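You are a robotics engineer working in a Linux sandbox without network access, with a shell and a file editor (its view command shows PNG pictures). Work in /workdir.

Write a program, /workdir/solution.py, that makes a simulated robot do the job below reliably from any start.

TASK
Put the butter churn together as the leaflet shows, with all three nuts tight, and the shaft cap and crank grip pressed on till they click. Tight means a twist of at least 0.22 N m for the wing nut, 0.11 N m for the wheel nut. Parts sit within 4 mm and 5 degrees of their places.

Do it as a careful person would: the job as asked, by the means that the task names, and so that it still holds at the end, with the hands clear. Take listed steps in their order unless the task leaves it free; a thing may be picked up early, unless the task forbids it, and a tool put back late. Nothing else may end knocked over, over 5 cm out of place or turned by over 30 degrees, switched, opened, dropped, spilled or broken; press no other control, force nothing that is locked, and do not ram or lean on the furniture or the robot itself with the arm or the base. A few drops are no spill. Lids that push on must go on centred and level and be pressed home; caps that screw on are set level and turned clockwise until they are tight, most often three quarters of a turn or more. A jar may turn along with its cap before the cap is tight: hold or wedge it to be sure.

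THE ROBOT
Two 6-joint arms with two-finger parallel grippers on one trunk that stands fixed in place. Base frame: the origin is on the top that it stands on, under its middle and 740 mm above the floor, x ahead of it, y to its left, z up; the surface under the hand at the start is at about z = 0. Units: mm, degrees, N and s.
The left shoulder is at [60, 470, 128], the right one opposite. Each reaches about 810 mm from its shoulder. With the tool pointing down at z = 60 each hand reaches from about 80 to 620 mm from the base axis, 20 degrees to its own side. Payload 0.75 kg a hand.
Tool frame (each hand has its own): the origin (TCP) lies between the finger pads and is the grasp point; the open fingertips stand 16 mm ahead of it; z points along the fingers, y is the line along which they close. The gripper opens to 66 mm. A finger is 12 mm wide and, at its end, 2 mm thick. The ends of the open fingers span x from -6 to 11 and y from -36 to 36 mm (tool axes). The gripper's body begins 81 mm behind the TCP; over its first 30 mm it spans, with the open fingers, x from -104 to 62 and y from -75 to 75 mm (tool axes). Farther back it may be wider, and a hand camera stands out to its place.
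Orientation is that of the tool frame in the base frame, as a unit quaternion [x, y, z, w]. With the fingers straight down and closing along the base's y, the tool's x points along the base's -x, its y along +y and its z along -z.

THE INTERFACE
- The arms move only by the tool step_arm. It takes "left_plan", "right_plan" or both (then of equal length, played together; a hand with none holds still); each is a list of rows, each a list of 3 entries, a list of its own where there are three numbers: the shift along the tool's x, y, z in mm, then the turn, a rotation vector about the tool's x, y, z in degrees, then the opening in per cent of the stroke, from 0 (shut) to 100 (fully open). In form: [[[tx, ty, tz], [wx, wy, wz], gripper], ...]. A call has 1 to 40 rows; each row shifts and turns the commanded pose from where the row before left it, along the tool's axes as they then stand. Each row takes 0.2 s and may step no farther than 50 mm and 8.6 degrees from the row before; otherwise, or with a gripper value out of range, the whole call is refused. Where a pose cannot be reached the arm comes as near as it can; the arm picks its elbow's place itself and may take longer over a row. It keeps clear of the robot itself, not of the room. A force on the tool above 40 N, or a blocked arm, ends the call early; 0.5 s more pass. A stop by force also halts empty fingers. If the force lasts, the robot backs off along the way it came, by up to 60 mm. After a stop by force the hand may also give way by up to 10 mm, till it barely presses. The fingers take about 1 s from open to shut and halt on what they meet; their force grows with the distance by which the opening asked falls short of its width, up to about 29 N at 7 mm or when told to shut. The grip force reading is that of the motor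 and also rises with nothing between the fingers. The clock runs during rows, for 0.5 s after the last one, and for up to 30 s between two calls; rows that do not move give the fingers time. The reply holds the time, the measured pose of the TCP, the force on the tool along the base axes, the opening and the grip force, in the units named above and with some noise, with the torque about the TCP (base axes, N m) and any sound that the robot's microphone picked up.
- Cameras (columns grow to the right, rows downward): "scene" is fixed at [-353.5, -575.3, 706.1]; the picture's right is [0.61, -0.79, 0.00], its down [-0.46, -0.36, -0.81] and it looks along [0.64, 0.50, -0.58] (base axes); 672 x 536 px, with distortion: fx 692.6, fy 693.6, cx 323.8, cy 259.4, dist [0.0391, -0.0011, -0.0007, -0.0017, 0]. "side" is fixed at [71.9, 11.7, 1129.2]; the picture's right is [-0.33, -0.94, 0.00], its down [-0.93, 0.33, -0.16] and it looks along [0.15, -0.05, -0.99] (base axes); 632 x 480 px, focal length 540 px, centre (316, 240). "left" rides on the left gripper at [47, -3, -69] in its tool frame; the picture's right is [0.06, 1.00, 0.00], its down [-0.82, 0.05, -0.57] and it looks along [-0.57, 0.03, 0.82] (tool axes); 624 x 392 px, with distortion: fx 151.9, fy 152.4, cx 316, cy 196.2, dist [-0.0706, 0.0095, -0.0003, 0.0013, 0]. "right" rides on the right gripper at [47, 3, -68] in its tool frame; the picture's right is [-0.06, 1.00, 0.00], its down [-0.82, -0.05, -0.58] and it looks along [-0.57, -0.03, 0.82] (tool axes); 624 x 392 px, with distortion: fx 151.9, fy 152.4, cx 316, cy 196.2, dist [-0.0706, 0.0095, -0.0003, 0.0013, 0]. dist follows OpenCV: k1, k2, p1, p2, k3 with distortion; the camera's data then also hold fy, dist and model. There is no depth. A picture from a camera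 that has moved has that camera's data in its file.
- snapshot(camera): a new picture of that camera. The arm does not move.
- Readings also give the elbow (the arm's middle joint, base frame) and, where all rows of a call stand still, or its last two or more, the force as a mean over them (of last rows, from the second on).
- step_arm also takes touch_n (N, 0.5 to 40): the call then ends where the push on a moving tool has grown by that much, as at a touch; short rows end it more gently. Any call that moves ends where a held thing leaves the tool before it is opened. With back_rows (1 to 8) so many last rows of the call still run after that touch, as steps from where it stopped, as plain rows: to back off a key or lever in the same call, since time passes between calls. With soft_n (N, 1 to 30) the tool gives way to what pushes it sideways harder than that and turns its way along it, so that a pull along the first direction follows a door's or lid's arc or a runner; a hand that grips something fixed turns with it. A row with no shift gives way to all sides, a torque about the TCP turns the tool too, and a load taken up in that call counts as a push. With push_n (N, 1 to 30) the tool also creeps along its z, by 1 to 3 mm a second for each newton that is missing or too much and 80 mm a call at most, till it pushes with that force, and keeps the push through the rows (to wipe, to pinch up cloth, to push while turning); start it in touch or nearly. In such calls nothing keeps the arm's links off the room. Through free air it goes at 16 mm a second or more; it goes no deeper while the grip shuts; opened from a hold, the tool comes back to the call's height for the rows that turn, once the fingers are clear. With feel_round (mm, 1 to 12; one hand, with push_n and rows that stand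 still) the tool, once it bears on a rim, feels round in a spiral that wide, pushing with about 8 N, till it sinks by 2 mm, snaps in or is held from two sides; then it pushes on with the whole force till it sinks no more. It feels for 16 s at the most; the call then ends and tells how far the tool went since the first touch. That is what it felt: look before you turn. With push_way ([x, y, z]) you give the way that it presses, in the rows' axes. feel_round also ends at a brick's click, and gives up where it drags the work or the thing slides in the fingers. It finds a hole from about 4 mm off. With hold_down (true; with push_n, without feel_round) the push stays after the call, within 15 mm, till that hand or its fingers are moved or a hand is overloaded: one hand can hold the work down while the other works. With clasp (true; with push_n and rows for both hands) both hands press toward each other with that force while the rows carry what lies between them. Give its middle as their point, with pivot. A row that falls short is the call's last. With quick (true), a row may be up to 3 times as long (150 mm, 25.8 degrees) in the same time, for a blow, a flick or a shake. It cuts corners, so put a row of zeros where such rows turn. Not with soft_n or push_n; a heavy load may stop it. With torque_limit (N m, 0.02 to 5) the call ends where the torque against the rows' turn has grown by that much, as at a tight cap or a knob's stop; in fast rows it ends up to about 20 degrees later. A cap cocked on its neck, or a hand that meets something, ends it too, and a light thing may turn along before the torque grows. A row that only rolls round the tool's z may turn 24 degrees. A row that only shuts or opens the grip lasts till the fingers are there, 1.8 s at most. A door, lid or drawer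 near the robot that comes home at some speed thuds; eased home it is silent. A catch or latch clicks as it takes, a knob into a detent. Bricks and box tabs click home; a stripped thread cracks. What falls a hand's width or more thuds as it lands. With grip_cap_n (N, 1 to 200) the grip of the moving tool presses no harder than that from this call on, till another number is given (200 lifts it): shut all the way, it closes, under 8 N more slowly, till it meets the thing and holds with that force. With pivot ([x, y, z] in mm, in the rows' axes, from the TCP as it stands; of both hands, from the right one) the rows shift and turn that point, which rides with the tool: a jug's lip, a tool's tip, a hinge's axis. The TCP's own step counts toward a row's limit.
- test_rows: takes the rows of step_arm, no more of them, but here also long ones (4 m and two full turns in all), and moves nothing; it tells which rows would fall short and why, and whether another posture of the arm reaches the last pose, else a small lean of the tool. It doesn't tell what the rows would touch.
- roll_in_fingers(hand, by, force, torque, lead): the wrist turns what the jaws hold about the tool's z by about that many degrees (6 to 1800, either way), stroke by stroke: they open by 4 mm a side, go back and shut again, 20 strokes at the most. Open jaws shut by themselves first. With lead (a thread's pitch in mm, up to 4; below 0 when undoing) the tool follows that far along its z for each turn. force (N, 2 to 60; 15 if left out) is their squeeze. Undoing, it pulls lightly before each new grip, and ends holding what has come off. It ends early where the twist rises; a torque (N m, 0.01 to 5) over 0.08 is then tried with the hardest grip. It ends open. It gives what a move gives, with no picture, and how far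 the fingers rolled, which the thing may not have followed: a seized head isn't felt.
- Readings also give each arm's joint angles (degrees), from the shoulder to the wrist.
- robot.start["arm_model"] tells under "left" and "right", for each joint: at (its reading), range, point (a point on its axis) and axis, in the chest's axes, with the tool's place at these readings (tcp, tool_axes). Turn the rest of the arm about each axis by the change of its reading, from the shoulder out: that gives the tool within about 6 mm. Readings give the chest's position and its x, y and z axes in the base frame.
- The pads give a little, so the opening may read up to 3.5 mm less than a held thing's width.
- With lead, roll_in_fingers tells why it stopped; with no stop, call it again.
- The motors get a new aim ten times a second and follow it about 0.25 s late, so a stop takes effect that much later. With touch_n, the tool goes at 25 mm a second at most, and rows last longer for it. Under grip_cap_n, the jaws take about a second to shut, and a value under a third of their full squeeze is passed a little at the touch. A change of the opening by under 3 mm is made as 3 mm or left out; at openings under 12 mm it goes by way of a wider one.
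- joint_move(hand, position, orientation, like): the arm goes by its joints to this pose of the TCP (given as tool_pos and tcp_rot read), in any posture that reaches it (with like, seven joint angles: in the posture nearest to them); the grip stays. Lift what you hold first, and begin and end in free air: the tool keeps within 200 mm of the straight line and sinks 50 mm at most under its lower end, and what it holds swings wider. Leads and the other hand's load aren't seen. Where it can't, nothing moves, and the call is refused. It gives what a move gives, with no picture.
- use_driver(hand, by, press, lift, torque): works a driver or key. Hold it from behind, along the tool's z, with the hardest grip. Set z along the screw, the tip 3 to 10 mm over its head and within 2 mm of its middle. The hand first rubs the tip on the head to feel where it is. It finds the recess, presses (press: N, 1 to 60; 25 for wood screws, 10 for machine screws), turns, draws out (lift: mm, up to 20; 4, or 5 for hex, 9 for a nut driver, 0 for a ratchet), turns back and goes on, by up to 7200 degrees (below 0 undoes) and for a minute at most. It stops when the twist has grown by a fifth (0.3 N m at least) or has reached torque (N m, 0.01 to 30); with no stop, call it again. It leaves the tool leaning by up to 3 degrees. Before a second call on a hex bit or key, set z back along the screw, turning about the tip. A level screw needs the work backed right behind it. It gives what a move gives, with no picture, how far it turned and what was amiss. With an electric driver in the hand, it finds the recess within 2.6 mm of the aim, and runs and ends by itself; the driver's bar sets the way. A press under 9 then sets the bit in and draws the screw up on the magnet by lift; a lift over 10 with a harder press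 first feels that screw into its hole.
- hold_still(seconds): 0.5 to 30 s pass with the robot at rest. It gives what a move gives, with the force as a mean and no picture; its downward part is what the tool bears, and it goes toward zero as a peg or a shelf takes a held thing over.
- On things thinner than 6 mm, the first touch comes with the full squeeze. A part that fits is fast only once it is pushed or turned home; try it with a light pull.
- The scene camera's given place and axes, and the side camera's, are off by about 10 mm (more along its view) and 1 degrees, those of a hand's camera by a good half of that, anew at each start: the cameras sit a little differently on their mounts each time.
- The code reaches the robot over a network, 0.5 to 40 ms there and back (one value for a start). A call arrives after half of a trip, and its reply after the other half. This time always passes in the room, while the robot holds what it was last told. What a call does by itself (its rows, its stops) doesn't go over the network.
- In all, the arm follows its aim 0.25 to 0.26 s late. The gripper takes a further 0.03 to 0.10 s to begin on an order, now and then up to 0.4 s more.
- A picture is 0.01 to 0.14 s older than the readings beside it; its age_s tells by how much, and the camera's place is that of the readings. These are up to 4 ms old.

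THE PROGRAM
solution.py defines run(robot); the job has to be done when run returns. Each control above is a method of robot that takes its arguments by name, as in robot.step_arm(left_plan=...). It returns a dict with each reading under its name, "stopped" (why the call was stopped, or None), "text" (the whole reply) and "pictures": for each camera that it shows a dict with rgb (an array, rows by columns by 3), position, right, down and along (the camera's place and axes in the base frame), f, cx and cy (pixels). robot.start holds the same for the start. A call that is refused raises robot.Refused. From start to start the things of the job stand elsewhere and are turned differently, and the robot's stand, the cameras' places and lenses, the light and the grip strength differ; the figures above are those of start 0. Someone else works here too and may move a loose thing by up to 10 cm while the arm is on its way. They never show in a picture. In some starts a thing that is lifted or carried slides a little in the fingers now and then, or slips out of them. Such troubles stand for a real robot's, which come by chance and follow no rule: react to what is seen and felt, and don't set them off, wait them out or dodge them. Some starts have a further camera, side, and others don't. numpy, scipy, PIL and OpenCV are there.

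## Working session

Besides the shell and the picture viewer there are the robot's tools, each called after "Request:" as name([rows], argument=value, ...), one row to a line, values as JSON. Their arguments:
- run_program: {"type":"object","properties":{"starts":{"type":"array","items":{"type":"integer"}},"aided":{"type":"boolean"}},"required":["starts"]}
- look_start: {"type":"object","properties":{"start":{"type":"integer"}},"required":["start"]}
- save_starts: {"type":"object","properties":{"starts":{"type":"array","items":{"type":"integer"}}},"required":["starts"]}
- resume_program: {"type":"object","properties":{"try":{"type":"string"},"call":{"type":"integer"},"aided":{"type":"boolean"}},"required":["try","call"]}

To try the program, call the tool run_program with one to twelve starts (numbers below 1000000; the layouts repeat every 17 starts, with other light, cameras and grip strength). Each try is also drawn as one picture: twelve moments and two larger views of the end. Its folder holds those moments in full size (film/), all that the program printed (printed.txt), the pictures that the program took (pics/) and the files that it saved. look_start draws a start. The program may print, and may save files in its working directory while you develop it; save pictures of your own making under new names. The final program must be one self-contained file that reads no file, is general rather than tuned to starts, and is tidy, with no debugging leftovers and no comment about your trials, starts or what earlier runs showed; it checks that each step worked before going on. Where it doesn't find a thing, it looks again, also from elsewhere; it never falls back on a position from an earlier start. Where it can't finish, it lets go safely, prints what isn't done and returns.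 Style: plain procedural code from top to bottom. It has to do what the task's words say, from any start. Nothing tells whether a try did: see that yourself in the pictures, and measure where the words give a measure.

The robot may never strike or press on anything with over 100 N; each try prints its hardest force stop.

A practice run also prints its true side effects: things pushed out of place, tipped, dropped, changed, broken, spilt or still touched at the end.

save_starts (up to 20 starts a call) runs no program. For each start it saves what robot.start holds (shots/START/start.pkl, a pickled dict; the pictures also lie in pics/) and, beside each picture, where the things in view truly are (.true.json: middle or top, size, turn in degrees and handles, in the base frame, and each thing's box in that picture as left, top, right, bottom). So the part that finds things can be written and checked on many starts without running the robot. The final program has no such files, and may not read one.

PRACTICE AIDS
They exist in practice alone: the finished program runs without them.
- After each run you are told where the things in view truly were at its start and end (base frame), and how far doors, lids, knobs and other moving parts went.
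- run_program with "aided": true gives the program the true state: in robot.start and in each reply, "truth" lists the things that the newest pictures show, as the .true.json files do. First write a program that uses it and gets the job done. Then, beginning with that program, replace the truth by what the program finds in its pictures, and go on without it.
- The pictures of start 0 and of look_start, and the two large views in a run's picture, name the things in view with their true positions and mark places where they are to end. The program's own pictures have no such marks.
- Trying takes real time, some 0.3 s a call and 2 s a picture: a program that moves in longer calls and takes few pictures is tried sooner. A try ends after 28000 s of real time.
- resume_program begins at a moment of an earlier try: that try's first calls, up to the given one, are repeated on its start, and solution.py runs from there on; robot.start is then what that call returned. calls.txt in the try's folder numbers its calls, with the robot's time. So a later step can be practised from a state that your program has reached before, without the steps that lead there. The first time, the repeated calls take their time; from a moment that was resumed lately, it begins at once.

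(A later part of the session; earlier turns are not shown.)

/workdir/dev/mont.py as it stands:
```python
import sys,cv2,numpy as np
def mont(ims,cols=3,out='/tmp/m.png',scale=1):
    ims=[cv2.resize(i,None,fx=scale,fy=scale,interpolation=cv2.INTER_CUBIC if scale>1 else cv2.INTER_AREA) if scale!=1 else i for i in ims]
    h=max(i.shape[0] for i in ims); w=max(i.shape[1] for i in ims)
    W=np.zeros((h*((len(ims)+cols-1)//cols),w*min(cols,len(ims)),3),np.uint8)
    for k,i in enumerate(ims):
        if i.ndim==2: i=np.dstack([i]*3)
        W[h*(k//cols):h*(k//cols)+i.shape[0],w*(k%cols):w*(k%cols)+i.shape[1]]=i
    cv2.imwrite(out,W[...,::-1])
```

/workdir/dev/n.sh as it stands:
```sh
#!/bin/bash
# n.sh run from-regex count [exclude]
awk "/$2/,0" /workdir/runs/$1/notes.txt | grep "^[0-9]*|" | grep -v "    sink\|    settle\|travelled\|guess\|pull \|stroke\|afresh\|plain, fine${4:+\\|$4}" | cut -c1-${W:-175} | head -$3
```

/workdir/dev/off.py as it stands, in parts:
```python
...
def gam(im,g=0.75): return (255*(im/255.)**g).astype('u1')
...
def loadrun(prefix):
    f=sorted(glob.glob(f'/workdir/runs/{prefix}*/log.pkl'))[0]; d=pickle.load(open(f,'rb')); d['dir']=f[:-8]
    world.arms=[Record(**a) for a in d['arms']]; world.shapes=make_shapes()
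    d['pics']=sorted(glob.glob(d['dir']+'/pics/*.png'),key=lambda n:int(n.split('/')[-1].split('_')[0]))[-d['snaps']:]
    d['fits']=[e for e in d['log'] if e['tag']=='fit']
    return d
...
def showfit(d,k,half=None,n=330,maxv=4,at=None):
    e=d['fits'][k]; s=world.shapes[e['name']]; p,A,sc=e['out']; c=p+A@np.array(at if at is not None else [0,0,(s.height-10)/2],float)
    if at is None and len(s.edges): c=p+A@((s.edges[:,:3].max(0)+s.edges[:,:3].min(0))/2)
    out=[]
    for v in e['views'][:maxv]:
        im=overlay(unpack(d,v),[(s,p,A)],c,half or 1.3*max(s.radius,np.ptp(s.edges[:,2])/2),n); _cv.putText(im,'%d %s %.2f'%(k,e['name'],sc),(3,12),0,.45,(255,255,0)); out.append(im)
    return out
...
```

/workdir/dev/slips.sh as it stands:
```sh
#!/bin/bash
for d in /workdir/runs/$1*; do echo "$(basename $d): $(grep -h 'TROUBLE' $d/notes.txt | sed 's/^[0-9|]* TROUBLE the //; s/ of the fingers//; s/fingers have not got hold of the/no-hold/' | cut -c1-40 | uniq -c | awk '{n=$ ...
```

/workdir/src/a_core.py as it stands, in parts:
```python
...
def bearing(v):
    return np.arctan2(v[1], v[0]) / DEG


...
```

```bash
cd /workdir; W=500 dev/slips.sh 046; W=190 dev/n.sh 046_start44 "===== 16" 70 "closely"
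```

```text
046_start44:  wheel nut is not on its thread; wheel nut cannot be made out; wheel nut cannot be taken x2; wheel nut is not where it was; wheel nut cannot be taken; wheel nut is not where it was x2; wheel nut cannot be taken x4; => FAILED 16 the wheel nut Trouble('the wheel nut cannot be tak
046_start45:  shaft has slipped out; lid is not where it was; wing nut cannot be taken; => DONE clock 3202 cpu 166 real 2108
046_start47:  paddle is not where it was; wing nut is not on its thread; churn is not where it was x11; => FAILED 9 the wing nut Trouble('the churn is not where it was
046_start48:  grip does not sit in its place x3; grip cannot be taken x9; => FAILED 17 the grip Trouble('the grip cannot be taken')
046_start49:  wing nut has slipped out; => DONE clock 2726 cpu 122 real 1832
046_start51:  lid does not sit in its place x2; lid has to be put on anew; no-hold wing nut; churn is not where it was x12; => FAILED 16 the wheel nut Trouble('the churn is not where it w
046_start52:  lid has slid in the fingers; fingers do not get round the lid; wing nut has slid in the fingers; wing nut cannot be taken x4; wing nut has slipped out; wing nut cannot be taken; wing nut is not where it was; fingers do not get round the wing nut; wing nut is not where it was x3; => FAILED 8 the wing nut Trouble('the wing nut is not where it 
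046_start53:  cork is not to be found; paddle does not sit in its place; paddle is not to be found x2; => FAILED 4 the paddle Missing('the paddle is not to be found')
046_start54:  lid is not where it was; wing nut has slid in the fingers; no-hold wing nut; grip cannot be taken x12; => FAILED 17 the grip Trouble('the grip cannot be taken')
046_start56:  wing nut has slipped out; no-hold cap; => DONE clock 2936 cpu 131 real 1908
046_start57:  fingers do not get round the lid; no-hold cap; cap is not where it was; grip has not clicked; => DONE clock 2911 cpu 118 real 1822
046_start58:  paddle is not where it was; no-hold wing nut; wing nut has slid in the fingers; wing nut has slipped out; no-hold wing nut x2; grip has not clicked; grip does not sit in its place x2; grip has to be put on anew; grip has slipped out; grip has slid in the fingers; => DONE clock 3534 cpu 183 real 2207
1285|248 ===== 16 the wheel nut clock 2213 cpu 112
1290|250 examine wheel nut 2 [ 454.36 -227.41    0.  ] [0. 0. 1.] 16.82 0.51 <at(452,-231) z0.0 y-71.0 t0>
1290|250 shift wheel nut right 0 0 [ 454.36 -227.41    0.  ] -> [180. -60.   0.] [0. 0. 1.]
1293|251 hover wheel nut right 0 0.59
1300|252 at grasp [-0.32  0.2   1.35] 0.56
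1301|252 shut 22.2 22.6
1302|253 hold wheel nut [0.09 0.52 0.05] [-0.1  -0.   -0.28] 0.39
1304|254 in place wheel nut 0.62 34 <rel(333,131) z25.0 y-71.0 t1>
1306|255 in place wheel nut 0.43 34 <rel(138,-121) z29.0 y-9.0 t0>
1306|255 hold wheel nut [0.24 0.62 0.18] [ 0.08  1.87 -0.52] 0.64
1314|255 set down [ 0.55 -0.35 -0.25] [-2.2 -1.  15.9]
1318|256 rests [181.92 -61.86   0.  ] 0.56 <at(180,-64) z0.0 y-9.0 t0>
1322|258 examine wheel nut 2 [180.94 -61.64   0.  ] [0. 0. 1.] 80.19 0.58 <at(180,-64) z0.0 y-9.0 t0>
1326|259 hover wheel nut left 0 0.54
1334|260 at grasp [ 0.39 -1.71  0.09] 0.57
1335|260 shut 22.1 22.6
1336|261 hold wheel nut [0.32 0.23 0.05] [0.07 0.02 0.32] 0.58
1338|262 in place wheel nut 0.34 60 <rel(134,-122) z22.0 y-10.0 t1>
1338|262   near, far 31.15 40.49 0.41 0.51 0.58
1338|262 hold wheel nut [-2.04  0.26  1.56] [ 1.42 -3.37  0.81] 0.51
1338|262 stayed? 5.03 40.49
1343|263 in place wheel nut 0.09 46 <rel(0,52) z194.0 y162.0 t3>
1343|263 hold wheel nut [-1.13  0.49 -0.24] [-0.19 -0.24  0.33] 0.56
1345|263 gauge [-1.06  0.01  0.  ] miss [0.24 0.39 0.19] <rel(0,52) z194.0 y162.0 t3>
1351|263 entered [-0.5  -0.61 -5.81] [ 5.8 -6.4  5.6]
1351|263 down [-0.5  -0.61  6.19] [ 5.8 -6.4  5.6]
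1378|266 TROUBLE the wheel nut is not on its thread
1385|269 churn lid 3 [ 0.09 -0.25  0.  ] 0.11 0.56
1385|269 pin 0 [0.1  0.14 0.34]
1385|269 wheel 104.27 0.36 <rel(-1,51) z151.0 y104.0 t0>
1385|269 seated? wheel nut home [-0.67 -0.82 -0.04] 0.06 high [-0.3   0.96  4.11] 0.06 tilt 0.2 <rel(-20,19) z161.0 y-162.0 t180>
1404|277 examine wheel nut 2 [ 776.93 -234.71   11.5 ] [-1.  0.  0.] 179.72 0.07 <rel(-20,19) z161.0 y-162.0 t180>
1417|283 examine wheel nut 0 [793.12 160.98  21.5 ] [ 0. -0. -1.] 0.01 0.00 <rel(-20,19) z161.0 y-162.0 t180>
1435|291 examine wheel nut 2 [534.59 -15.6   11.5 ] [-1.   -0.01  0.  ] -179.65 0.22 <rel(-20,19) z161.0 y-162.0 t180>
1435|291 TROUBLE the wheel nut cannot be made out
1444|294 churn lid 3 [-0.38  0.41  0.  ] 0.09 0.57
1444|294 pin 0 [0.1  0.16 0.39]
1444|294 wheel 104.14 0.43 <rel(-1,51) z151.0 y104.0 t0>
1458|300 examine wheel nut 0 [785.17 138.77  11.5 ] [-0.49  0.87  0.  ] 119.12 0.00 <rel(-20,19) z161.0 y-162.0 t180>
1477|308 examine wheel nut 2 [ 77.86 348.77  11.5 ] [0.01 1.   0.  ] 89.27 0.39 <rel(-20,19) z161.0 y-162.0 t180>
1477|308 TROUBLE the wheel nut cannot be taken
1483|311 churn lid 3 [ 0.27 -0.24  0.  ] -0.3 0.51
1483|311 pin 0 [0.11 0.12 0.43]
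1483|311 wheel 104.13 0.38 <rel(-1,51) z151.0 y104.0 t0>
1487|313 examine wheel nut 2 [ 76.65 349.35  11.5 ] [-0.  1.  0.] 90.23 0.36 <rel(-20,19) z161.0 y-162.0 t180>
1487|313 TROUBLE the wheel nut cannot be taken
1493|316 churn lid 3 [0.12 0.09 0.  ] 0.06 0.55
1493|316 pin 0 [0.13 0.14 0.52]
1493|316 wheel 104.21 0.43 <rel(-1,51) z151.0 y104.0 t0>
1497|318 examine wheel nut 2 [ 74.06 370.71  11.5 ] [-0. -1.  0.] -90.09 0.30 <rel(-20,19) z161.0 y-162.0 t180>
1497|318 shift wheel nut left -39 7 [ 74.06 370.71  11.5 ] -> [140.   240.     0.66] [0.03 0.08 1.  ]
1500|319 hover wheel nut left -39 0.12
1500|319 TROUBLE the wheel nut is not where it was
1506|322 churn lid 3 [-0.49  0.08  0.  ] 0.3 0.57
1506|322 pin 0 [0.15 0.16 0.56]
1506|322 wheel 104.22 0.46 <rel(-1,51) z151.0 y104.0 t0>
1510|324 examine wheel nut 2 [ 76.34 350.07  11.5 ] [-0.02  1.    0.  ] 91.38 0.27 <rel(-20,19) z161.0 y-162.0 t180>
1527|332 examine wheel nut 2 [512.76 247.43  11.5 ] [1.   0.05 0.  ] 2.68 0.30 <rel(-20,19) z161.0 y-162.0 t180>
1527|332 TROUBLE the wheel nut cannot be taken
1533|335 churn lid 3 [0.55 0.09 0.  ] -0.48 0.51
1533|335 pin 0 [0.12 0.15 0.48]
1533|335 wheel 104.18 0.42 <rel(-1,51) z151.0 y104.0 t0>
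1537|337 examine wheel nut 2 [522.03 252.52   0.  ] [0. 0. 1.] 3.43 0.36 <rel(-20,19) z161.0 y-162.0 t180>
1537|337 shift wheel nut left 30 7 [522.03 252.52   0.  ] -> [440. 320.   0.] [0. 0. 1.]
1540|338 hover wheel nut left 30 0.17
1540|338 TROUBLE the wheel nut is not where it was
1546|341 churn lid 3 [-0.43 -0.2   0.  ] 0.29 0.57
1546|341 pin 0 [0.08 0.18 0.44]
1546|341 wheel 104.04 0.43 <rel(-1,51) z151.0 y104.0 t0>
1551|343 examine wheel nut 2 [521.58 265.    21.5 ] [ 0. -0. -1.] 16.98 0.36 <rel(-20,19) z161.0 y-162.0 t180>
```

```bash
cd /workdir; grep -n "^13[3-7][0-9]|" runs/046_start44/notes.txt | cut -c1-190; sed -n 1345,1380p runs/046_start44/calls.txt | cut -c1-220; cat dev/off.py
```

```text
909:1330|259     sink 10 3.19 [181.61 -64.38  44.32] [1.6 0.6 2.9]
910:1331|259     sink 10 4.49 [181.75 -65.34  35.62] [ 1.1 -1.5  2.7]
911:1332|259     sink 10 3.78 [181.58 -64.9   25.4 ] [ 0.4 -1.7  3. ]
912:1334|260 at grasp [ 0.39 -1.71  0.09] 0.57
913:1335|260 shut 22.1 22.6
914:1336|261 hold wheel nut [0.32 0.23 0.05] [0.07 0.02 0.32] 0.58
915:1338|262 in place wheel nut 0.34 60 <rel(134,-122) z22.0 y-10.0 t1>
916:1338|262   near, far 31.15 40.49 0.41 0.51 0.58
917:1338|262 hold wheel nut [-2.04  0.26  1.56] [ 1.42 -3.37  0.81] 0.51
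918:1338|262 stayed? 5.03 40.49
919:1341|262     settle [-0.3  -0.35 -4.1 ] [ 0.03  0.33  0.27 -0.2  -0.11 -0.16]
920:1342|262     settle [ 0.2  -0.14 -0.09] [ 0.02  0.2  -0.29 -0.03  0.27 -0.03]
921:1343|263 in place wheel nut 0.09 46 <rel(0,52) z194.0 y162.0 t3>
922:1343|263 hold wheel nut [-1.13  0.49 -0.24] [-0.19 -0.24  0.33] 0.56
923:1344|263     settle [-0.19 -0.47 -0.39] [-0.17  0.22 -0.27  0.24  0.23  0.17]
924:1345|263     settle [0.24 0.39 0.19] [ 0.09 -0.04  0.02 -0.08  0.02  0.01]
925:1345|263 gauge [-1.06  0.01  0.  ] miss [0.24 0.39 0.19] <rel(0,52) z194.0 y162.0 t3>
926:1346|263     sink 5.0 0.1 [337.21  96.49 210.27] [ 7.  -9.5  3.4]
927:1347|263     sink 5.0 0.4 [338.11  95.67 205.57] [ 6.6 -8.6  3. ]
928:1348|263     sink 1.59 1.89 [338.4   95.27 205.46] [ 6.1 -8.2  2.7]
929:1349|263     sink 1.48 3.18 [338.21  94.77 205.26] [ 4.9 -5.9  2.5]
930:1350|263     sink 1.29 4.06 [338.31  94.57 204.86] [ 5.6 -5.2  3.1]
931:1351|263     sink 0.89 4.24 [338.2   94.96 204.15] [ 5.8 -6.4  5.6]
932:1351|263 entered [-0.5  -0.61 -5.81] [ 5.8 -6.4  5.6]
933:1351|263 down [-0.5  -0.61  6.19] [ 5.8 -6.4  5.6]
934:1353|263 stroke 298 False 0.08
935:1362|264 afresh 0.0 -121.9 [-13.77  -4.87  28.48] 0.17 [336.66  88.76 177.35] <rel(-4,41) z163.0 y37.0 t71>
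936:1369|265 afresh 0.0 -108.0 [ 3.5   1.68 19.5 ] 0.28 [335.82  88.48 177.35] <rel(-20,19) z161.0 y-162.0 t180>
937:1374|266 afresh 0.0 -107.9 [ 3.77 -0.33 24.2 ] 0.29 [335.54  89.49 177.36] <rel(-20,19) z161.0 y-162.0 t180>
938:1378|266 TROUBLE the wheel nut is not on its thread
1345 2309.4 s step_arm
1346 2310.3 s step_arm
1347 2311.2 s step_arm
1348 2312.0 s step_arm
1349 2312.7 s step_arm
1350 2313.4 s step_arm
1351 2314.1 s step_arm
1352 2322.6 s step_arm
1353 2323.9 s step_arm
1354 2324.7 s step_arm
1355 2325.8 s step_arm
1356 2334.3 s step_arm
1357 2334.3 s snapshot
1358 2335.3 s step_arm
1359 2336.2 s step_arm
1360 2337.1 s step_arm
1361 2338.1 s step_arm
1362 2339.6 s step_arm
1363 2341.9 s step_arm
1364 2341.9 s snapshot
1365 2343.9 s step_arm
1366 2345.5 s step_arm
1367 2346.8 s step_arm
1368 2347.7 s step_arm
1369 2349.2 s step_arm
1370 2350.7 s step_arm
1371 2350.7 s snapshot
1372 2351.9 s step_arm
1373 2352.9 s step_arm
1374 2354.2 s step_arm
1375 2355.7 s step_arm
1376 2356.6 s step_arm
1377 2357.5 s step_arm
1378 2358.8 s step_arm
1379 2364.2 s step_arm
1380 2364.9 s joint_move
"offline loader: exec the src files into this namespace"
import glob,pickle,sys,time,json
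sys.path.insert(0,'/workdir/dev')
from mont import mont
for _f in sorted(glob.glob('/workdir/src/[a-y]_*.py')): exec(compile(open(_f).read(),_f,'exec'))
np.set_printoptions(precision=2,suppress=True,linewidth=200)
def start(s): return pickle.load(open(f'/workdir/shots/{s}/start.pkl','rb'))
def boot(s): set_up(Record(start=start(s)))
def armof(h): return world.arms[HANDS.index(h)]
def load(path):
    d=pickle.load(open(f'/workdir/runs/{path}/log.pkl','rb')); set_up(Record(start=d['start']))
    for e in d['log']:
        if 'view' in e:
            v=Record(**e['view']); v.arm=armof(v.arm); v.arm.errors=e['errors']; place_camera(v); e['v']=v
    return d
def virt(v,c,half=30,n=300,up=UP):
    "virtual pinhole view looking at c; +-half mm at c"
    d=np.array(c,float)-v.eye; d/=norm(d)
    if abs(d@up)>0.97: up=-v.frame[:,1]*-1
    r=np.cross(d,up); r/=norm(r); dn=np.cross(d,r)
    g=np.linspace(-half,half,n); P=c+g[None,:,None]*r+g[:,None,None]*dn
    uv=project(v,P).astype('f4'); im=cv2.remap(v.rgb,uv,None,cv2.INTER_CUBIC)
    def to(X):
        X=np.array(X,float)-v.eye; t=norm(np.array(c)-v.eye)/(X@d)
        return np.stack([(X@r*t+half)/(2*half)*(n-1),(X@dn*t+half)/(2*half)*(n-1)],-1)
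    return im,to
def gam(im,g=0.75): return (255*(im/255.)**g).astype('u1')
def overlay(v,items,c,half,n=300,g=0.75):
    im,to=virt(v,c,half,n); im=gam(im,g).copy()
    for shape,p,axes in items:
        P,W=seen_edges(v,shape,p,axes)
        for u in to(P@axes.T+p):
            if 0<=u[0]<n-1 and 0<=u[1]<n-1: im[int(u[1]+.5),int(u[0]+.5)]=(0,255,255); im[int(u[1]+.5)-1,int(u[0]+.5)]=(0,0,255)
    return im
NAMES={'churn base':'base','churn jar':'jar','churn shaft':'shaft','churn paddle':'paddle','seal ring':'seal','churn lid':'lid','small pinion':'pinion','spacer bush':'spacer','crank wheel':'wheel','cork stopper':'cork','wing nut':'wing nut','shaft cap':'cap','wheel nut':'wheel nut','crank grip':'grip'}

import cv2 as _cv
def loadrun(prefix):
    f=sorted(glob.glob(f'/workdir/runs/{prefix}*/log.pkl'))[0]; d=pickle.load(open(f,'rb')); d['dir']=f[:-8]
    world.arms=[Record(**a) for a in d['arms']]; world.shapes=make_shapes()
    d['pics']=sorted(glob.glob(d['dir']+'/pics/*.png'),key=lambda n:int(n.split('/')[-1].split('_')[0]))[-d['snaps']:]
    d['fits']=[e for e in d['log'] if e['tag']=='fit']
    return d
def unpack(d,v):
    v=Record(**v); v.arm=armof(v.arm); place_camera(v,v.errors); f=d['pics'][v.snap-1]; assert v.arm.name in f,f
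    v.rgb=_cv.imread(f)[...,::-1].copy(); return v
def showfit(d,k,half=None,n=330,maxv=4,at=None):
    e=d['fits'][k]; s=world.shapes[e['name']]; p,A,sc=e['out']; c=p+A@np.array(at if at is not None else [0,0,(s.height-10)/2],float)
    if at is None and len(s.edges): c=p+A@((s.edges[:,:3].max(0)+s.edges[:,:3].min(0))/2)
    out=[]
    for v in e['views'][:maxv]:
        im=overlay(unpack(d,v),[(s,p,A)],c,half or 1.3*max(s.radius,np.ptp(s.edges[:,2])/2),n); _cv.putText(im,'%d %s %.2f'%(k,e['name'],sc),(3,12),0,.45,(255,255,0)); out.append(im)
    return out
def runviews(prefix,tags=None):
    d=loadrun(prefix); out=[]
    for e in d['log']:
        if 'view' in e and (tags is None or e['tag'] in tags):
            v=unpack(d,e['view']); v.tag=e['tag']; out.append(v)
    return d,out

QUIET=[False]
def note(*a):
    if not QUIET[0]: print('  ',*a)
def seen(n): return ''
def cp(prefix,tag):
    "load a checkpoint into world"
    f=glob.glob(f'/workdir/runs/{prefix}*/cp_{tag}.pkl')[0]; n,d=pickle.load(open(f,'rb')); vars(world).update(d); world.shapes=make_shapes()
    for p in world.parts: p.shape=world.shapes[p.name]
    vars(world).setdefault('dice',np.random.default_rng(0)); vars(world).setdefault('setbacks',0)
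    for p in world.parts: vars(p).setdefault('dropped',False)
```

```bash
cd /workdir; grep -h "^[0-9|]* down" runs/046*/notes.txt | wc -l; for d in runs/046* runs/045*; do echo $d $(awk '/===== 16/,/===== 17/' $d/notes.txt | grep "^[0-9|]* down\|stroke" | head -3 | cut -d' ' -f2- | cut -c1-60); done; cat dev/mont.py; python3 - <<'E'
exec(open('/workdir/dev/off.py').read())
d=loadrun('046_start44')
ims=[cv2.resize(cv2.imread(d['pics'][k-1])[:260,160:470,::-1],None,fx=1.6,fy=1.6) for k in (261,262,263,264,265,266)]
mont([gam(i) for i in ims],3)
E
```

```text
151
runs/046_start44 down [-0.5 -0.61 6.19] [ 5.8 -6.4 5.6] stroke 298 False 0.08
runs/046_start45 down [-0.34 0.05 6.21] [ 7.2 -6.5 1. ] stroke 299 False 0.14 stroke 568 False 0.14
runs/046_start47
runs/046_start48 down [0.19 0.59 5.74] [ 4.9 -3.1 1.3] stroke 299 False 0.12 stroke 569 False 0.17
runs/046_start49 down [ 0.15 -0.5 6.51] [ 6.1 -8.9 4.6] stroke 299 False 0.12 stroke 571 False 0.08
runs/046_start51 down [-1.52 -0.24 5.75] [ 5.8 -5.5 2.8] stroke 299 False 0.07 stroke 569 False 0.08
runs/046_start52
runs/046_start53
runs/046_start54 down [-0.97 1.01 5.85] [ 7.7 -8.7 2.5] stroke 299 False 0.09 stroke 568 False 0.12
runs/046_start56 down [0.12 0.99 6.03] [ 4.6 -6.4 4.3] stroke 300 False 0.11 stroke 569 False 0.13
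runs/046_start57 down [1.28 1.6 6.64] [ 7.4 -8.7 0.9] stroke 300 False 0.09 stroke 568 False 0.12
runs/046_start58 down [-0.58 1.01 5.91] [ 8.2 -7.3 3.3] stroke 299 False 0.07 stroke 569 False 0.14
runs/045_start54
import sys,cv2,numpy as np
def mont(ims,cols=3,out='/tmp/m.png',scale=1):
    ims=[cv2.resize(i,None,fx=scale,fy=scale,interpolation=cv2.INTER_CUBIC if scale>1 else cv2.INTER_AREA) if scale!=1 else i for i in ims]
    h=max(i.shape[0] for i in ims); w=max(i.shape[1] for i in ims)
    W=np.zeros((h*((len(ims)+cols-1)//cols),w*min(cols,len(ims)),3),np.uint8)
    for k,i in enumerate(ims):
        if i.ndim==2: i=np.dstack([i]*3)
        W[h*(k//cols):h*(k//cols)+i.shape[0],w*(k%cols):w*(k%cols)+i.shape[1]]=i
    cv2.imwrite(out,W[...,::-1])
```

View /tmp/m.png

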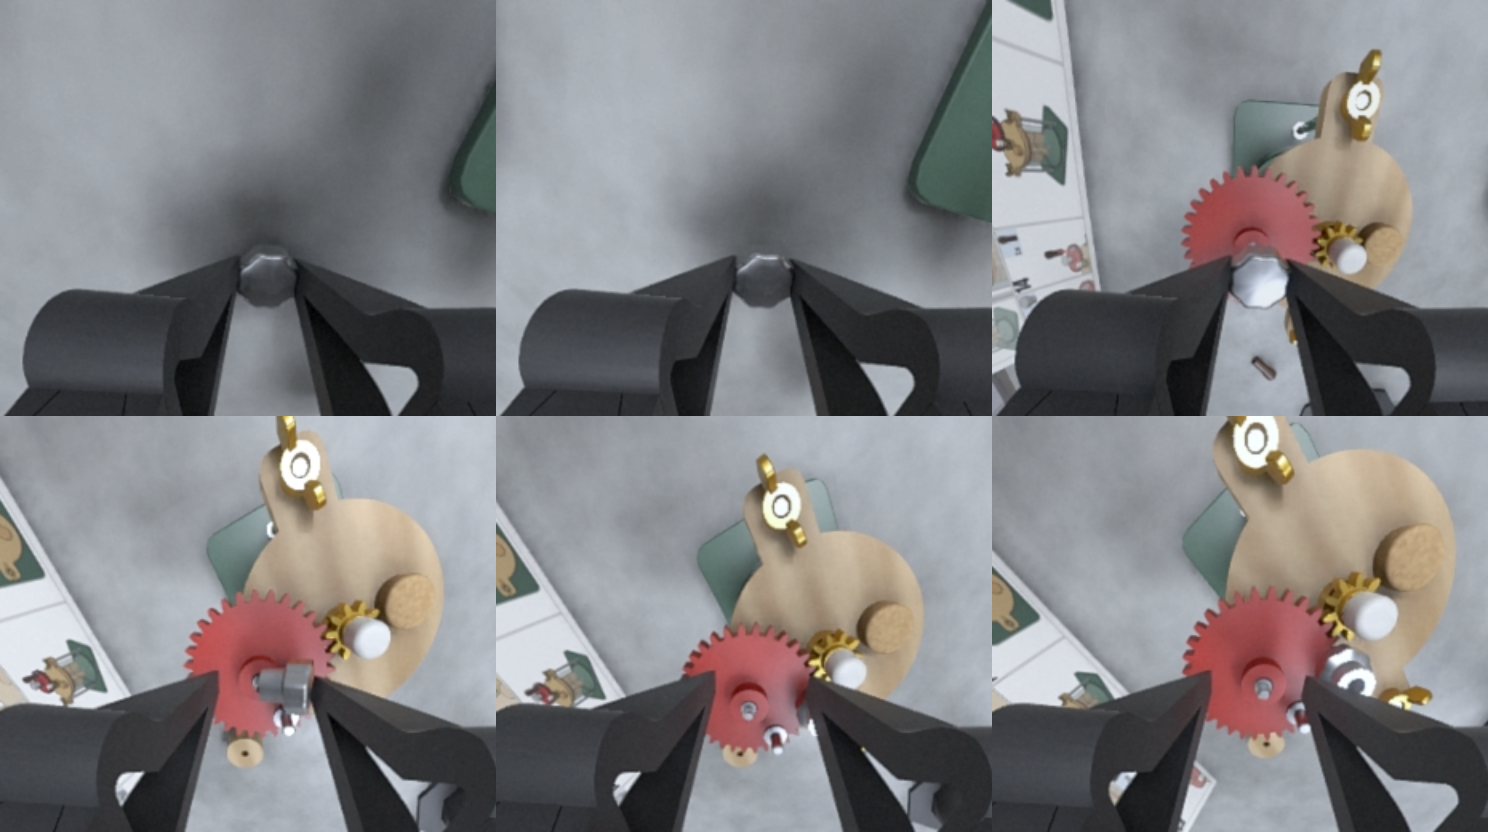

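```bash
cd /workdir; W=170 dev/n.sh 046_start48 "===== 17" 75 "closely\|pin \|churn lid\|wheel [0-9-]"; echo; W=170 dev/n.sh 046_start54 "===== 17" 30 "closely\|pin \|churn lid\|wheel [0-9-]"
```

```text
1506|312 ===== 17 the grip clock 2709 cpu 126
1510|314 examine grip 2 [184.47 259.79   0.  ] [0. 0. 1.] 180.0 0.60 <at(183,260) z0.0 y-18.0 t180>
1513|315 hover grip left 0 0.59
1519|316 at grasp [ 0.62 -1.21 -0.2 ] 0.54
1520|316 shut 15.8 20.6
1521|317 hold grip [0.15 1.33 0.  ] [-0.28  0.01 -0.  ] 0.54
1523|318 in place grip 0.70 27 <rel(191,8) z29.0 y-18.0 t177>
1526|319 in place grip 0.60 27 <rel(-28,-62) z184.0 y42.0 t177>
1529|319 gauge [-0.55  0.86  0.  ] miss [-0.13 -0.4   0.4 ] <rel(-28,-62) z184.0 y42.0 t177>
1533|319 entered [ 0.   -0.92 -1.95] [ 6.6 -6.6  7.6]
1537|320 in place grip 0.60 27 <rel(-28,-62) z187.0 y41.0 t176>
1539|320 gauge [-0.69  1.03  0.  ] miss [ 0.01  0.24 -0.08] <rel(-28,-62) z187.0 y41.0 t176>
1543|320 felt None
1543|320 entered [ 1.77 -1.86 -3.07] [ 6.7 -7.8 12.3]
1546|320 down [ 1.87 -1.94 11.83] [-1.   1.4  8.6]
1556|320 press [-0.7  -0.06 -0.46] [ 3.3 -3.1  2.6] 1
1557|320 press [-1.8   0.13 -3.44] [ 2.9 -2.8  3.2] 1
1558|320 press [-1.9   0.63 -4.34] [ 0.9 -0.9  2.1] 1
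1559|320 press [-2.1   0.62 -8.73] [ 0.6 -0.3  3.6] 1
1560|320 press [ -2.1    0.12 -14.43] [0.3 0.5 2.7] 1
1568|323 seated? grip home [-1.4  -1.05 -0.08] 0.26 high [-0.86 -0.51  2.38] 0.31 tilt 4.0 <rel(-46,-13) z132.0 y-91.0 t86>
1568|323 TROUBLE the grip does not sit in its place
1582|326 press [-1.47  0.91 -2.85] [-0.1  0.4 -0.4] 1
1583|326 press [-1.47  0.61 -3.55] [0.8 0.  1.2] 1
1584|326 press [-2.37  0.7  -6.73] [ 0.8 -0.7  2.1] 1
1585|326 press [-3.57 -0.   -9.61] [-1.4  2.3  1. ] 1
1586|326 press [ -3.27  -0.11 -14.4 ] [-0.1  1.   1.9] 1
1595|329 seated? grip home [ 2.79 -0.08 -0.32] 0.29 high [ 2.82 -0.28  5.  ] 0.25 tilt 0.3 <rel(-46,-13) z132.0 y-91.0 t86>
1595|329 TROUBLE the grip does not sit in its place
1601|332 seated? grip home [-1.57  0.53 -0.21] 0.29 high [-0.68  0.33  2.31] 0.39 tilt 6.6 <rel(-46,-13) z132.0 y-91.0 t86>
1607|332 press [-0.15  0.04 -3.89] [ 6.7 -6.5  3. ] 1
1608|332 press [-0.65  0.62 -6.29] [ 4.9 -5.2  3.4] 1
1609|332 press [-1.05  1.01 -9.18] [ 4.2 -4.2  3.4] 1
1610|332 press [-2.45  0.81 -9.87] [0.3 0.8 2.1] 1
1611|332 press [ -3.05   1.6  -15.85] [-1.   3.3 -0.5] 1
1619|335 seated? grip home [ 0.34 -0.13  0.66] 0.25 high [-0.96 -0.48  1.84] 0.27 tilt 0.1 <rel(-46,-13) z132.0 y-91.0 t86>
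1619|335 TROUBLE the grip does not sit in its place
1626|338 seated? grip home [-1.11  0.87 -0.25] 0.30 high [-0.92  0.71  2.45] 0.36 tilt 3.4 <rel(-46,-13) z132.0 y-91.0 t86>
1630|340 examine grip 2 [379.8  102.99   7.5 ] [-0.61  0.79  0.07] 127.81 0.40 <rel(-46,-13) z132.0 y-91.0 t86>
1630|340 TROUBLE the grip cannot be taken
1640|345 examine grip 2 [366.34 106.91   7.5 ] [-0.56  0.82  0.07] 124.49 0.36 <rel(-46,-13) z132.0 y-91.0 t86>
1640|345 TROUBLE the grip cannot be taken
1650|350 examine grip 2 [353.1  130.59   0.  ] [0. 0. 1.] 124.49 0.47 <rel(-46,-13) z132.0 y-91.0 t86>
1650|350 TROUBLE the grip cannot be taken
1661|355 examine grip 2 [360.71 119.67   7.5 ] [-0.55  0.84  0.07] 123.15 0.53 <rel(-46,-13) z132.0 y-91.0 t86>
1661|355 TROUBLE the grip cannot be taken
1671|360 examine grip 2 [356.68 125.21   7.5 ] [-0.6   0.8   0.07] 126.81 0.54 <rel(-46,-13) z132.0 y-91.0 t86>
1671|360 TROUBLE the grip cannot be taken
1681|365 examine grip 2 [351.7  129.78   7.5 ] [-0.61  0.79  0.07] 127.72 0.44 <rel(-46,-13) z132.0 y-91.0 t86>
1681|365 TROUBLE the grip cannot be taken
1692|370 examine grip 2 [351.56 130.53   7.5 ] [-0.62  0.78  0.07] 128.61 0.51 <rel(-46,-13) z132.0 y-91.0 t86>
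1692|370 TROUBLE the grip cannot be taken
1702|375 examine grip 2 [350.18 134.64   7.5 ] [-0.7   0.71  0.07] 134.35 0.49 <rel(-46,-13) z132.0 y-91.0 t86>
1702|375 TROUBLE the grip cannot be taken
1712|380 examine grip 2 [346.52 138.25   7.5 ] [-0.68  0.73  0.07] 133.09 0.54 <rel(-46,-13) z132.0 y-91.0 t86>
1712|380 TROUBLE the grip cannot be taken
1712|380 Traceback (most recent call last):

1524|314 ===== 17 the grip clock 2766 cpu 133
1528|316 examine grip 2 [ 78.47 221.6    7.5 ] [0.09 0.99 0.07] 84.6 0.80 <at(78,248) z-4.0 y-162.0 t86>
1528|316 shift grip left 0 0 [ 78.47 221.6    7.5 ] -> [ 80.  220.    7.5] [0.09 0.99 0.07]
1531|317 hover grip left 0 0.85
1545|317 STOPPED left stopped in row 1 (left hand): the force on the tool passed its limit at 42 N (the readings are from after the stop); the commanded pose is now the m
1547|318 at grasp [ 2.57 -1.76 -3.67] 0.78
1549|318 shut 19.3 20.6
1550|319 hold grip [-0.32  2.3  -0.14] [-0.05 -0.06 -2.43] 0.63
1552|320 in place grip 0.18 48 <rel(250,-13) z30.0 y-162.0 t87>
1552|320 hold grip [-0.31 -1.02 -0.84] [-0.01 -0.67  1.93] 0.86
1552|320 stayed? 7.04 55.83
1555|321 in place grip 0.93 64 <rel(247,-12) z27.0 y-162.0 t87>
1561|321 set down [-0.62 -1.09 -0.94] [ 1.6  6.7 25. ]
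1565|322 rests [ 78.38 219.54   7.5 ] 0.85 <at(78,245) z-4.0 y-162.0 t86>
1569|324 examine grip 2 [ 78.22 218.5    7.5 ] [0.09 0.99 0.07] 84.7 0.78 <at(78,245) z-4.0 y-162.0 t86>
1569|324 shift grip left 0 0 [ 78.22 218.5    7.5 ] -> [ 80.  220.    7.5] [0.09 0.99 0.07]
1572|325 hover grip left 0 0.85
1580|326 at grasp [-0.73 -2.03  0.13] 0.78
1581|326 shut 18.8 20.6
1582|327 hold grip [-0.25  2.78 -0.12] [-0.03 -0.04 -3.47] 0.59
1584|328 in place grip 0.37 45 <rel(250,-10) z27.0 y-148.0 t85>
1584|328 hold grip [-0.73 -0.83 -0.69] [ 0.02 -0.47  1.95] 0.87
1584|328 stayed? 6.77 52.89
1586|329 in place grip 0.94 59 <rel(251,-12) z25.0 y-149.0 t85>
1591|329 STOPPED left stopped in row 1 (left hand): the force on the tool passed its limit at 41 N (the readings are from after the stop); the commanded pose is now the m
1591|329 set down [-1.27  0.06  1.09] [-1.4  0.2  0.1]
1595|330 rests [ 77.9 219.9   7.5] 0.86 <at(77,246) z-4.0 y-161.0 t86>
1600|332 examine grip 2 [ 77.97 219.2    7.5 ] [0.08 0.99 0.07] 85.61 0.78 <at(77,246) z-4.0 y-161.0 t86>
1600|332 shift grip left 0 0 [ 77.97 219.2    7.5 ] -> [ 80.  220.    7.5] [0.08 0.99 0.07]
1603|333 hover grip left 0 0.85
```

```bash
cd /workdir; grep -h "grip" runs/046_start48/notes.txt | grep -v "guess" | head -24 | cut -c1-200; echo; grep -h "grip" runs/046_start54/notes.txt | grep -v guess | head -14 | cut -c1-200; grep -h "STOPPED" runs/046*/notes.txt | cut -d: -f2 | cut -c1-50 | sed 's/[0-9]\+/N/g' | sort | uniq -c;  grep -c "STOPPED.*force on" runs/046*/notes.txt
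```

```text
88|38 [('base', array([ 388.64, -124.92,    0.  ]), True), ('lid', array([ 174.36, -142.77,    0.  ]), True), ('seal', array([289.21, 321.7 ,   0.  ]), True), ('wheel', array([ 267.94, -315.89,    0. 
92|40 plans [('left', 5.2, 260, 26, ['jar', 'grip', 'cap']), ('left', 6.3, 30, 31, ['jar', 'grip', 'pinion']), ('left', 6.6, 60, 36, ['jar', 'grip', 'pinion']), ('left', 7.9, 90, 41, ['wheel', 'jar', 
125|50 examine grip 2 [231.65 122.4    7.5 ] [0.37 0.93 0.07] 68.46 0.72 <at(238,145) z-2.0 y58.0 t86>
125|50 shift grip left -30 0 [231.65 122.4    7.5 ] -> [180. 260.   0.] [0. 0. 1.]
128|51 hover grip left -30 0.66
143|53 hold grip [ 0.26 -1.43 -0.  ] [ 0.08  0.   -2.19] 0.55
145|54 in place grip 0.89 16 <rel(229,206) z24.0 y144.0 t87>
149|55 in place grip 0.89 16 <rel(329,288) z26.0 y-13.0 t173>
1506|312 ===== 17 the grip clock 2709 cpu 126
1510|314 examine grip 2 [184.47 259.79   0.  ] [0. 0. 1.] 180.0 0.60 <at(183,260) z0.0 y-18.0 t180>
1513|315 hover grip left 0 0.59
1521|317 hold grip [0.15 1.33 0.  ] [-0.28  0.01 -0.  ] 0.54
1523|318 in place grip 0.70 27 <rel(191,8) z29.0 y-18.0 t177>
1526|319 in place grip 0.60 27 <rel(-28,-62) z184.0 y42.0 t177>
1537|320 in place grip 0.60 27 <rel(-28,-62) z187.0 y41.0 t176>
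1568|323 seated? grip home [-1.4  -1.05 -0.08] 0.26 high [-0.86 -0.51  2.38] 0.31 tilt 4.0 <rel(-46,-13) z132.0 y-91.0 t86>
1568|323 TROUBLE the grip does not sit in its place
1595|329 seated? grip home [ 2.79 -0.08 -0.32] 0.29 high [ 2.82 -0.28  5.  ] 0.25 tilt 0.3 <rel(-46,-13) z132.0 y-91.0 t86>
1595|329 TROUBLE the grip does not sit in its place
1601|332 seated? grip home [-1.57  0.53 -0.21] 0.29 high [-0.68  0.33  2.31] 0.39 tilt 6.6 <rel(-46,-13) z132.0 y-91.0 t86>
1619|335 seated? grip home [ 0.34 -0.13  0.66] 0.25 high [-0.96 -0.48  1.84] 0.27 tilt 0.1 <rel(-46,-13) z132.0 y-91.0 t86>
1619|335 TROUBLE the grip does not sit in its place
1626|338 seated? grip home [-1.11  0.87 -0.25] 0.30 high [-0.92  0.71  2.45] 0.36 tilt 3.4 <rel(-46,-13) z132.0 y-91.0 t86>
1630|340 examine grip 2 [379.8  102.99   7.5 ] [-0.61  0.79  0.07] 127.81 0.40 <rel(-46,-13) z132.0 y-91.0 t86>

88|38 [('base', array([346.77,   6.2 ,   0.  ]), True), ('lid', array([ 357.7 , -190.35,    0.  ]), True), ('seal', array([447.94, 504.64,   0.  ]), True), ('wheel', array([ 186.9 , -215.34,    0.  ])
92|40 plans [('left', 2.3, 120, 12, ['jar']), ('left', 3.3, 30, 17, ['jar']), ('left', 4.7, 60, 22, ['jar', 'grip']), ('right', 6.0, 30, 22, ['wheel', 'grip'])]
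163|56 cramped grip
168|58 examine grip 2 [170.69 -31.85   7.5 ] [-0.97  0.23  0.07] 166.8 0.80 <at(145,-26) z-2.0 y-14.0 t86>
168|58 shift grip left 0 0 [170.69 -31.85   7.5 ] -> [ 80.  220.    7.5] [0.06 1.   0.07]
173|59 hover grip left 0 0.72
189|61 hold grip [-0.48 -0.37 -0.17] [ 0.01 -0.07  0.59] 0.62
191|62 in place grip 0.53 54 <rel(27,171) z21.0 y-76.0 t86>
193|63 in place grip 0.57 54 <rel(256,15) z27.0 y-157.0 t86>
1524|314 ===== 17 the grip clock 2766 cpu 133
1528|316 examine grip 2 [ 78.47 221.6    7.5 ] [0.09 0.99 0.07] 84.6 0.80 <at(78,248) z-4.0 y-162.0 t86>
1528|316 shift grip left 0 0 [ 78.47 221.6    7.5 ] -> [ 80.  220.    7.5] [0.09 0.99 0.07]
1531|317 hover grip left 0 0.85
1550|319 hold grip [-0.32  2.3  -0.14] [-0.05 -0.06 -2.43] 0.63
     68  the force on the tool passed its limit at N N (t
      6  the held thing left the tool; the commanded pose 
     17  the torque grew by the amount asked; the commande
runs/046_start44/notes.txt:1
runs/046_start45/notes.txt:0
runs/046_start47/notes.txt:3
runs/046_start48/notes.txt:0
runs/046_start49/notes.txt:0
runs/046_start51/notes.txt:0
runs/046_start52/notes.txt:0
runs/046_start53/notes.txt:0
runs/046_start54/notes.txt:62
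runs/046_start56/notes.txt:0
runs/046_start57/notes.txt:2
runs/046_start58/notes.txt:0
```

```bash
cd /workdir; W=170 dev/n.sh 046_start58 "===== 17" 100 "closely\|pin \|churn lid\|wheel [0-9-]\|press" ; echo; W=130 dev/n.sh 046_start57 "===== 17" 60 "closely\|pin \|churn lid\|wheel [0-9-]" | tail -42
```

```text
1707|370 ===== 17 the grip clock 3082 cpu 164
1712|372 examine grip 2 [162.48 -45.92   7.5 ] [-0.39  0.92  0.07] 113.01 0.77 <at(152,-26) z-2.0 y-67.0 t86>
1712|372 shift grip right -30 0 [162.48 -45.92   7.5 ] -> [180. -40.   0.] [0. 0. 1.]
1715|373 hover grip right -30 0.85
1730|374 at grasp [ 0.05 -0.36 -0.2 ] 0.85
1731|374 shut 19.4 20.6
1732|375 hold grip [ 0.85  1.32 -0.02] [-0.04  0.04  0.92] 0.74
1734|376 in place grip 0.68 47 <rel(-61,238) z22.0 y-33.0 t87>
1736|377 in place grip 0.68 47 <rel(-83,220) z27.0 y2.0 t1>
1744|377 set down [ 1.37  0.33 -0.06] [ 0.3 -1.  12.6]
1748|378 rests [180.8  -38.38   0.  ] 0.93 <at(180,-39) z0.0 y3.0 t0>
1753|380 examine grip 2 [180.3  -37.51   0.  ] [0. 0. 1.] 180.0 0.90 <at(180,-39) z0.0 y3.0 t0>
1757|381 hover grip left 0 0.83
1766|382 at grasp [-1.02 -0.59 -0.42] 0.86
1767|382 shut 19.4 20.6
1768|383 hold grip [-0.06  0.14 -0.01] [0.24 0.   0.  ] 0.78
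1770|384 in place grip 0.94 62 <rel(-82,218) z23.0 y3.0 t1>
1774|385 in place grip 0.73 62 <rel(-28,-61) z187.0 y33.0 t1>
1780|385 gauge [0.29 1.08 0.  ] miss [-0.72 -0.49 -0.48] <rel(-28,-61) z187.0 y33.0 t1>
1783|385 entered [ 0.18  0.05 -6.26] [ 9.9 -8.   4. ]
1788|385 down [ 0.16 -0.07  0.82] [-2.1  3.9 -2.3]
1822|388 seated? grip home [-1.95 -1.95  1.51] 0.76 high [-2.31 -1.84  2.6 ] 0.80 tilt 0.4 <rel(-28,-59) z165.0 y34.0 t0>
1822|388 TROUBLE the grip has not clicked
1843|391 HEARD heard: snap
1852|394 seated? grip home [-3.08 -2.3   1.34] 0.87 high [-3.4  -2.22  1.94] 0.88 tilt 0.3 <rel(-28,-58) z164.0 y34.0 t0>
1852|394 TROUBLE the grip does not sit in its place
1864|400 seated? grip home [-2.88 -2.55  1.31] 0.68 high [-4.31 -2.39  2.32] 0.72 tilt 0.7 <rel(-28,-58) z164.0 y34.0 t0>
1864|400 TROUBLE the grip does not sit in its place
1874|405 examine grip 2 [406.15 133.59 164.31] [-0.01  0.01  1.  ] 0.0 0.79 <rel(-28,-58) z164.0 y34.0 t0>
1877|406 hover grip left 0 0.68
1884|407 at grasp [ 0.84 -0.68 -0.24] 0.70
1885|407 shut 19.4 20.6
1886|408 hold grip [0.05 0.48 0.01] [-0.01  0.01 -0.  ] 0.6
1888|409 in place grip 0.35 56 <rel(-26,-55) z168.0 y34.0 t4>
1888|409 hold grip [-3.41 -0.11 -0.19] [-0.07 -3.19 -0.  ] 0.61
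1888|409 stayed? 36.95 39.34
1888|409 TROUBLE the grip has to be put on anew
1890|410 in place grip 0.29 48 <rel(-26,-55) z169.0 y34.0 t5>
1890|410   near, far 33.66 33.23 0.51 0.56 0.6
1890|410 hold grip [-1.22  0.41 -0.02] [ 0.14 -1.86 -0.01] 0.51
1890|410 put back grip [400. 320.   0.]
1891|410 STOPPED left stopped in row 9 (left hand): the held thing left the tool; the commanded pose is now the measured one [420.05 205.62 245.88] [ 5.9 -4.7  3.2]
1891|410 SLIP grip 0.0 [420.05 205.62 245.88] base [341.65 133.1    0.  ] <rel(-26,-55) z169.0 y34.0 t5>
1891|410 TROUBLE the grip has slipped out of the fingers
1899|413 seated? grip home [ 3.19 -3.26 -0.69] 0.58 high [ 3.76 -2.87 -2.69] 0.62 tilt 0.8 <rel(-28,-53) z164.0 y23.0 t0>
1903|415 examine grip 2 [407.01 141.96 162.31] [ 0.01 -0.    1.  ] 7.99 0.88 <rel(-28,-53) z164.0 y23.0 t0>
1906|416 hover grip left 0 0.72
1913|417 at grasp [-1.2  -0.77  0.89] 0.74
1914|417 shut 19.2 20.6
1915|418 hold grip [-0.14  0.88 -0.01] [-0.18 -0.02 -0.  ] 0.69
1916|418 HEARD heard: pop
1917|419 in place grip 0.13 58 <rel(-29,-51) z180.0 y24.0 t6>
1917|419   near, far 35.62 49.1 0.55 0.78 0.69
1917|419 hold grip [-4.01  2.01 -1.62] [-2.61 -9.46  0.26] 0.78
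1917|419 stayed? 32.57 49.1
1920|420 in place grip 0.73 45 <rel(-26,-54) z186.0 y31.0 t3>
1921|420 TROUBLE the grip has slid in the fingers
1923|421 in place grip 0.77 45 <rel(-6,-48) z209.0 y32.0 t3>
1923|421 put back grip [400. 320.   0.]
1925|422 in place grip 0.86 45 <rel(132,-133) z29.0 y57.0 t2>
1934|422 set down [ 0.94 -2.18 -0.64] [-1.1  0.8 17.2]
1938|423 rests [400.38 318.17   0.  ] 0.80 <at(398,318) z0.0 y57.0 t0>
1949|428 examine grip 2 [400.88 318.22   0.  ] [0. 0. 1.] 40.0 0.92 <at(398,318) z0.0 y57.0 t0>
1952|429 hover grip left 0 0.83
1959|430 at grasp [-0.49 -0.63  1.32] 0.85
1960|430 shut 19.4 20.6
1961|431 hold grip [0.29 0.28 0.03] [0.18 0.03 0.  ] 0.77
1963|432 in place grip 0.94 59 <rel(132,-131) z26.0 y57.0 t0>
1967|433 in place grip 0.40 59 <rel(-29,-51) z187.0 y38.0 t1>
1967|433 hold grip [-0.16  0.17 -0.19] [ 0.02 -0.59 -0.  ] 0.8
1968|433 gauge [ 1.23 -0.06  0.  ] miss [-0.03 -0.2   0.09] <rel(-29,-51) z187.0 y38.0 t1>
1971|433 entered [ 0.43  0.23 -6.19] [ 9.7 -8.3  4.3]
1975|433 down [ 0.87 -0.02  1.19] [-1.9  2.2 -0.5]
1990|433 HEARD heard: snap
1998|436 seated? grip home [-1.34 -0.04  1.07] 0.76 high [-1.27  0.15  2.08] 0.81 tilt 1.0 <rel(-28,-51) z164.0 y32.0 t0>
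1998|436 [cp s18 call 1998 clock 3528 real 2205]

1428|294 hover grip left 0 0.85
1434|295 at grasp [ 0.6  -1.66  0.85] 0.77
1435|295 shut 19.0 20.6
1436|296 hold grip [-0.04  1.26 -0.01] [-0.38  0.06 -0.  ] 0.55
1438|297 in place grip 0.60 43 <rel(-279,82) z27.0 y47.0 t2>
1443|298 in place grip 0.41 43 <rel(28,62) z186.0 y177.0 t1>
1443|298 hold grip [ 0.46 -0.23 -0.  ] [-0.29  0.15  0.  ] 0.7
1449|298 gauge [0.05 0.19 0.  ] miss [ 0.77 -0.15  0.26] <rel(28,62) z186.0 y177.0 t1>
1452|298 entered [ 0.04 -0.14 -6.45] [  7. -10.   4.]
1457|298 down [ 0.18 -1.24  0.5 ] [ 1.  -0.3  1.2]
1467|298 press [-0.93 -0.82  0.13] [ 4.6 -6.   5. ] 1
1468|298 press [-1.33 -0.61 -0.16] [ 5.3 -6.9  8.6] 1
1469|298 press [-1.5  -1.   -0.46] [  6.1 -10.7  13.5] 1
1470|298 press [-1.9  -1.01 -0.41] [  5.5 -10.1  15. ] 1
1471|298 press [-2.   -1.12 -0.55] [ 1.4 -4.2 14.8] 1
1472|298 press [-2.29 -1.42 -0.96] [ 0.3 -1.7 15.9] 1
1473|298 press [-2.78 -1.51 -1.46] [-3.3  1.6 16.3] 1
1474|298 press [-2.67 -2.21 -1.6 ] [-0.2 -1.8 21.1] 1
1475|298 press [-2.75 -2.41 -1.73] [  4.8 -11.8  31.4] 1
1476|298 press [-2.65 -2.61 -1.84] [  6.5 -13.8  33.8] 1
1477|298 press [-2.65 -2.5  -1.84] [ 2.6 -9.2 29.8] 1
1478|298 press [-2.65 -2.6  -1.94] [ 3.  -7.1 30.6] 1
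1479|298 STOPPED left stopped in row 2 (left hand): the force on the tool passed its limit at 40 N (the readings are from after th
1488|301 seated? grip home [-1.07 -0.09  1.31] 0.60 high [-1.67  0.14  2.1 ] 0.60 tilt 0.1 <rel(28,59) z165.0 y176.0 t0>
1488|301 TROUBLE the grip has not clicked
1502|304 press [-2.12  0.62  1.54] [  6.8 -10.9   9.6] 1
1503|304 press [-2.2   0.12  1.24] [ 7.  -8.7 11.9] 1
1504|304 press [-2.5   0.62  1.21] [-2.8  2.3  6.3] 1
1505|304 press [-2.5   0.41  1.06] [-0.2 -1.6 10.3] 1
1506|304 press [-2.87 -0.68  0.34] [-0.9 -1.  12.8] 1
1507|304 press [-3.16 -0.98  0.09] [-2.3 -1.5 15.1] 1
1508|304 press [-3.44 -1.47 -0.26] [  5.3 -12.9  26.6] 1
1509|304 press [-4.12 -1.67 -0.45] [-0.5 -1.6 20.3] 1
1510|304 press [-4.71 -2.18 -0.41] [-4.8  3.  21. ] 1
1511|304 press [-4.8  -2.58 -0.6 ] [ 1.5 -8.1 32.3] 1
1512|304 press [-4.9  -2.57 -0.93] [ 2.5 -9.4 34.9] 1
1513|304 press [-4.99 -2.57 -0.93] [-0.5 -4.6 30.4] 1
1514|304 press [-5.08 -2.78 -0.99] [  2.7 -10.4  37.6] 1
1515|304 HEARD heard: snap
1515|304 STOPPED left stopped in row 3 (left hand): the force on the tool passed its limit at 40 N (the readings are from after th
1525|307 seated? grip home [-2.   -0.23  1.12] 0.78 high [-1.98 -0.24  1.76] 0.78 tilt 0.5 <rel(28,59) z164.0 y177.0 t0>
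1525|307 [cp s18 call 1525 clock 2903 real 1821]
```

```bash
cd /workdir; grep -h "^1[2-5][0-9]|" runs/046_start48/notes.txt | grep -v "sink\|settle" | cut -c1-200; python3 - <<'E'
exec(open('/workdir/dev/off.py').read())
d=loadrun('046_start48')
ks=[k for k,e in enumerate(d['fits']) if e['name']=='grip' and 120<=e['call']<=145]
for k in ks: e=d['fits'][k]; print(k,e['call'],e['p0'],bearing(e['axes0'][:,2]),e['out'][0],bearing(e['out'][1][:,2]),round(e['out'][2],2))
ims=[]
for k in ks[:4]: ims+=showfit(d,k,half=45,n=300)
mont(ims,4)
E
```

```text
121|48 rests [ 59.62 182.1    0.  ] 0.54 <at(59,185) z0.0 y79.0 t0>
125|50 closely [0.72] 0.72
125|50 examine grip 2 [231.65 122.4    7.5 ] [0.37 0.93 0.07] 68.46 0.72 <at(238,145) z-2.0 y58.0 t86>
125|50 shift grip left -30 0 [231.65 122.4    7.5 ] -> [180. 260.   0.] [0. 0. 1.]
128|51 hover grip left -30 0.66
141|52 at grasp [-0.28 -0.64 -1.46] 0.64
142|52 shut 14.8 20.6
143|53 hold grip [ 0.26 -1.43 -0.  ] [ 0.08  0.   -2.19] 0.55
145|54 in place grip 0.89 16 <rel(229,206) z24.0 y144.0 t87>
149|55 in place grip 0.89 16 <rel(329,288) z26.0 y-13.0 t173>
156|55 set down [-2.4  -1.11 -0.58] [ 3.   0.8 20.6]
64 125 [251.83 163.52   7.5 ] -122.37876064351794 [252.55 162.59   7.5 ] -123.15126132978328 0.72
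65 125 [226.19 123.08   7.5 ] 57.62123935648206 [231.65 122.4    7.5 ] 68.4559111397939 0.72
66 128 [231.65 122.4    7.5 ] 68.4559111397939 [229.28 121.93   7.5 ] 66.5407612478302 0.66
67 141 [229.28 121.93   7.5 ] 66.5407612478302 [229.16 121.74   7.5 ] 66.81959908693136 0.64
68 143 [229.22 121.43   7.19] 66.86456584134 [230.45 120.66   7.33] 68.72217661075634 0.55
```

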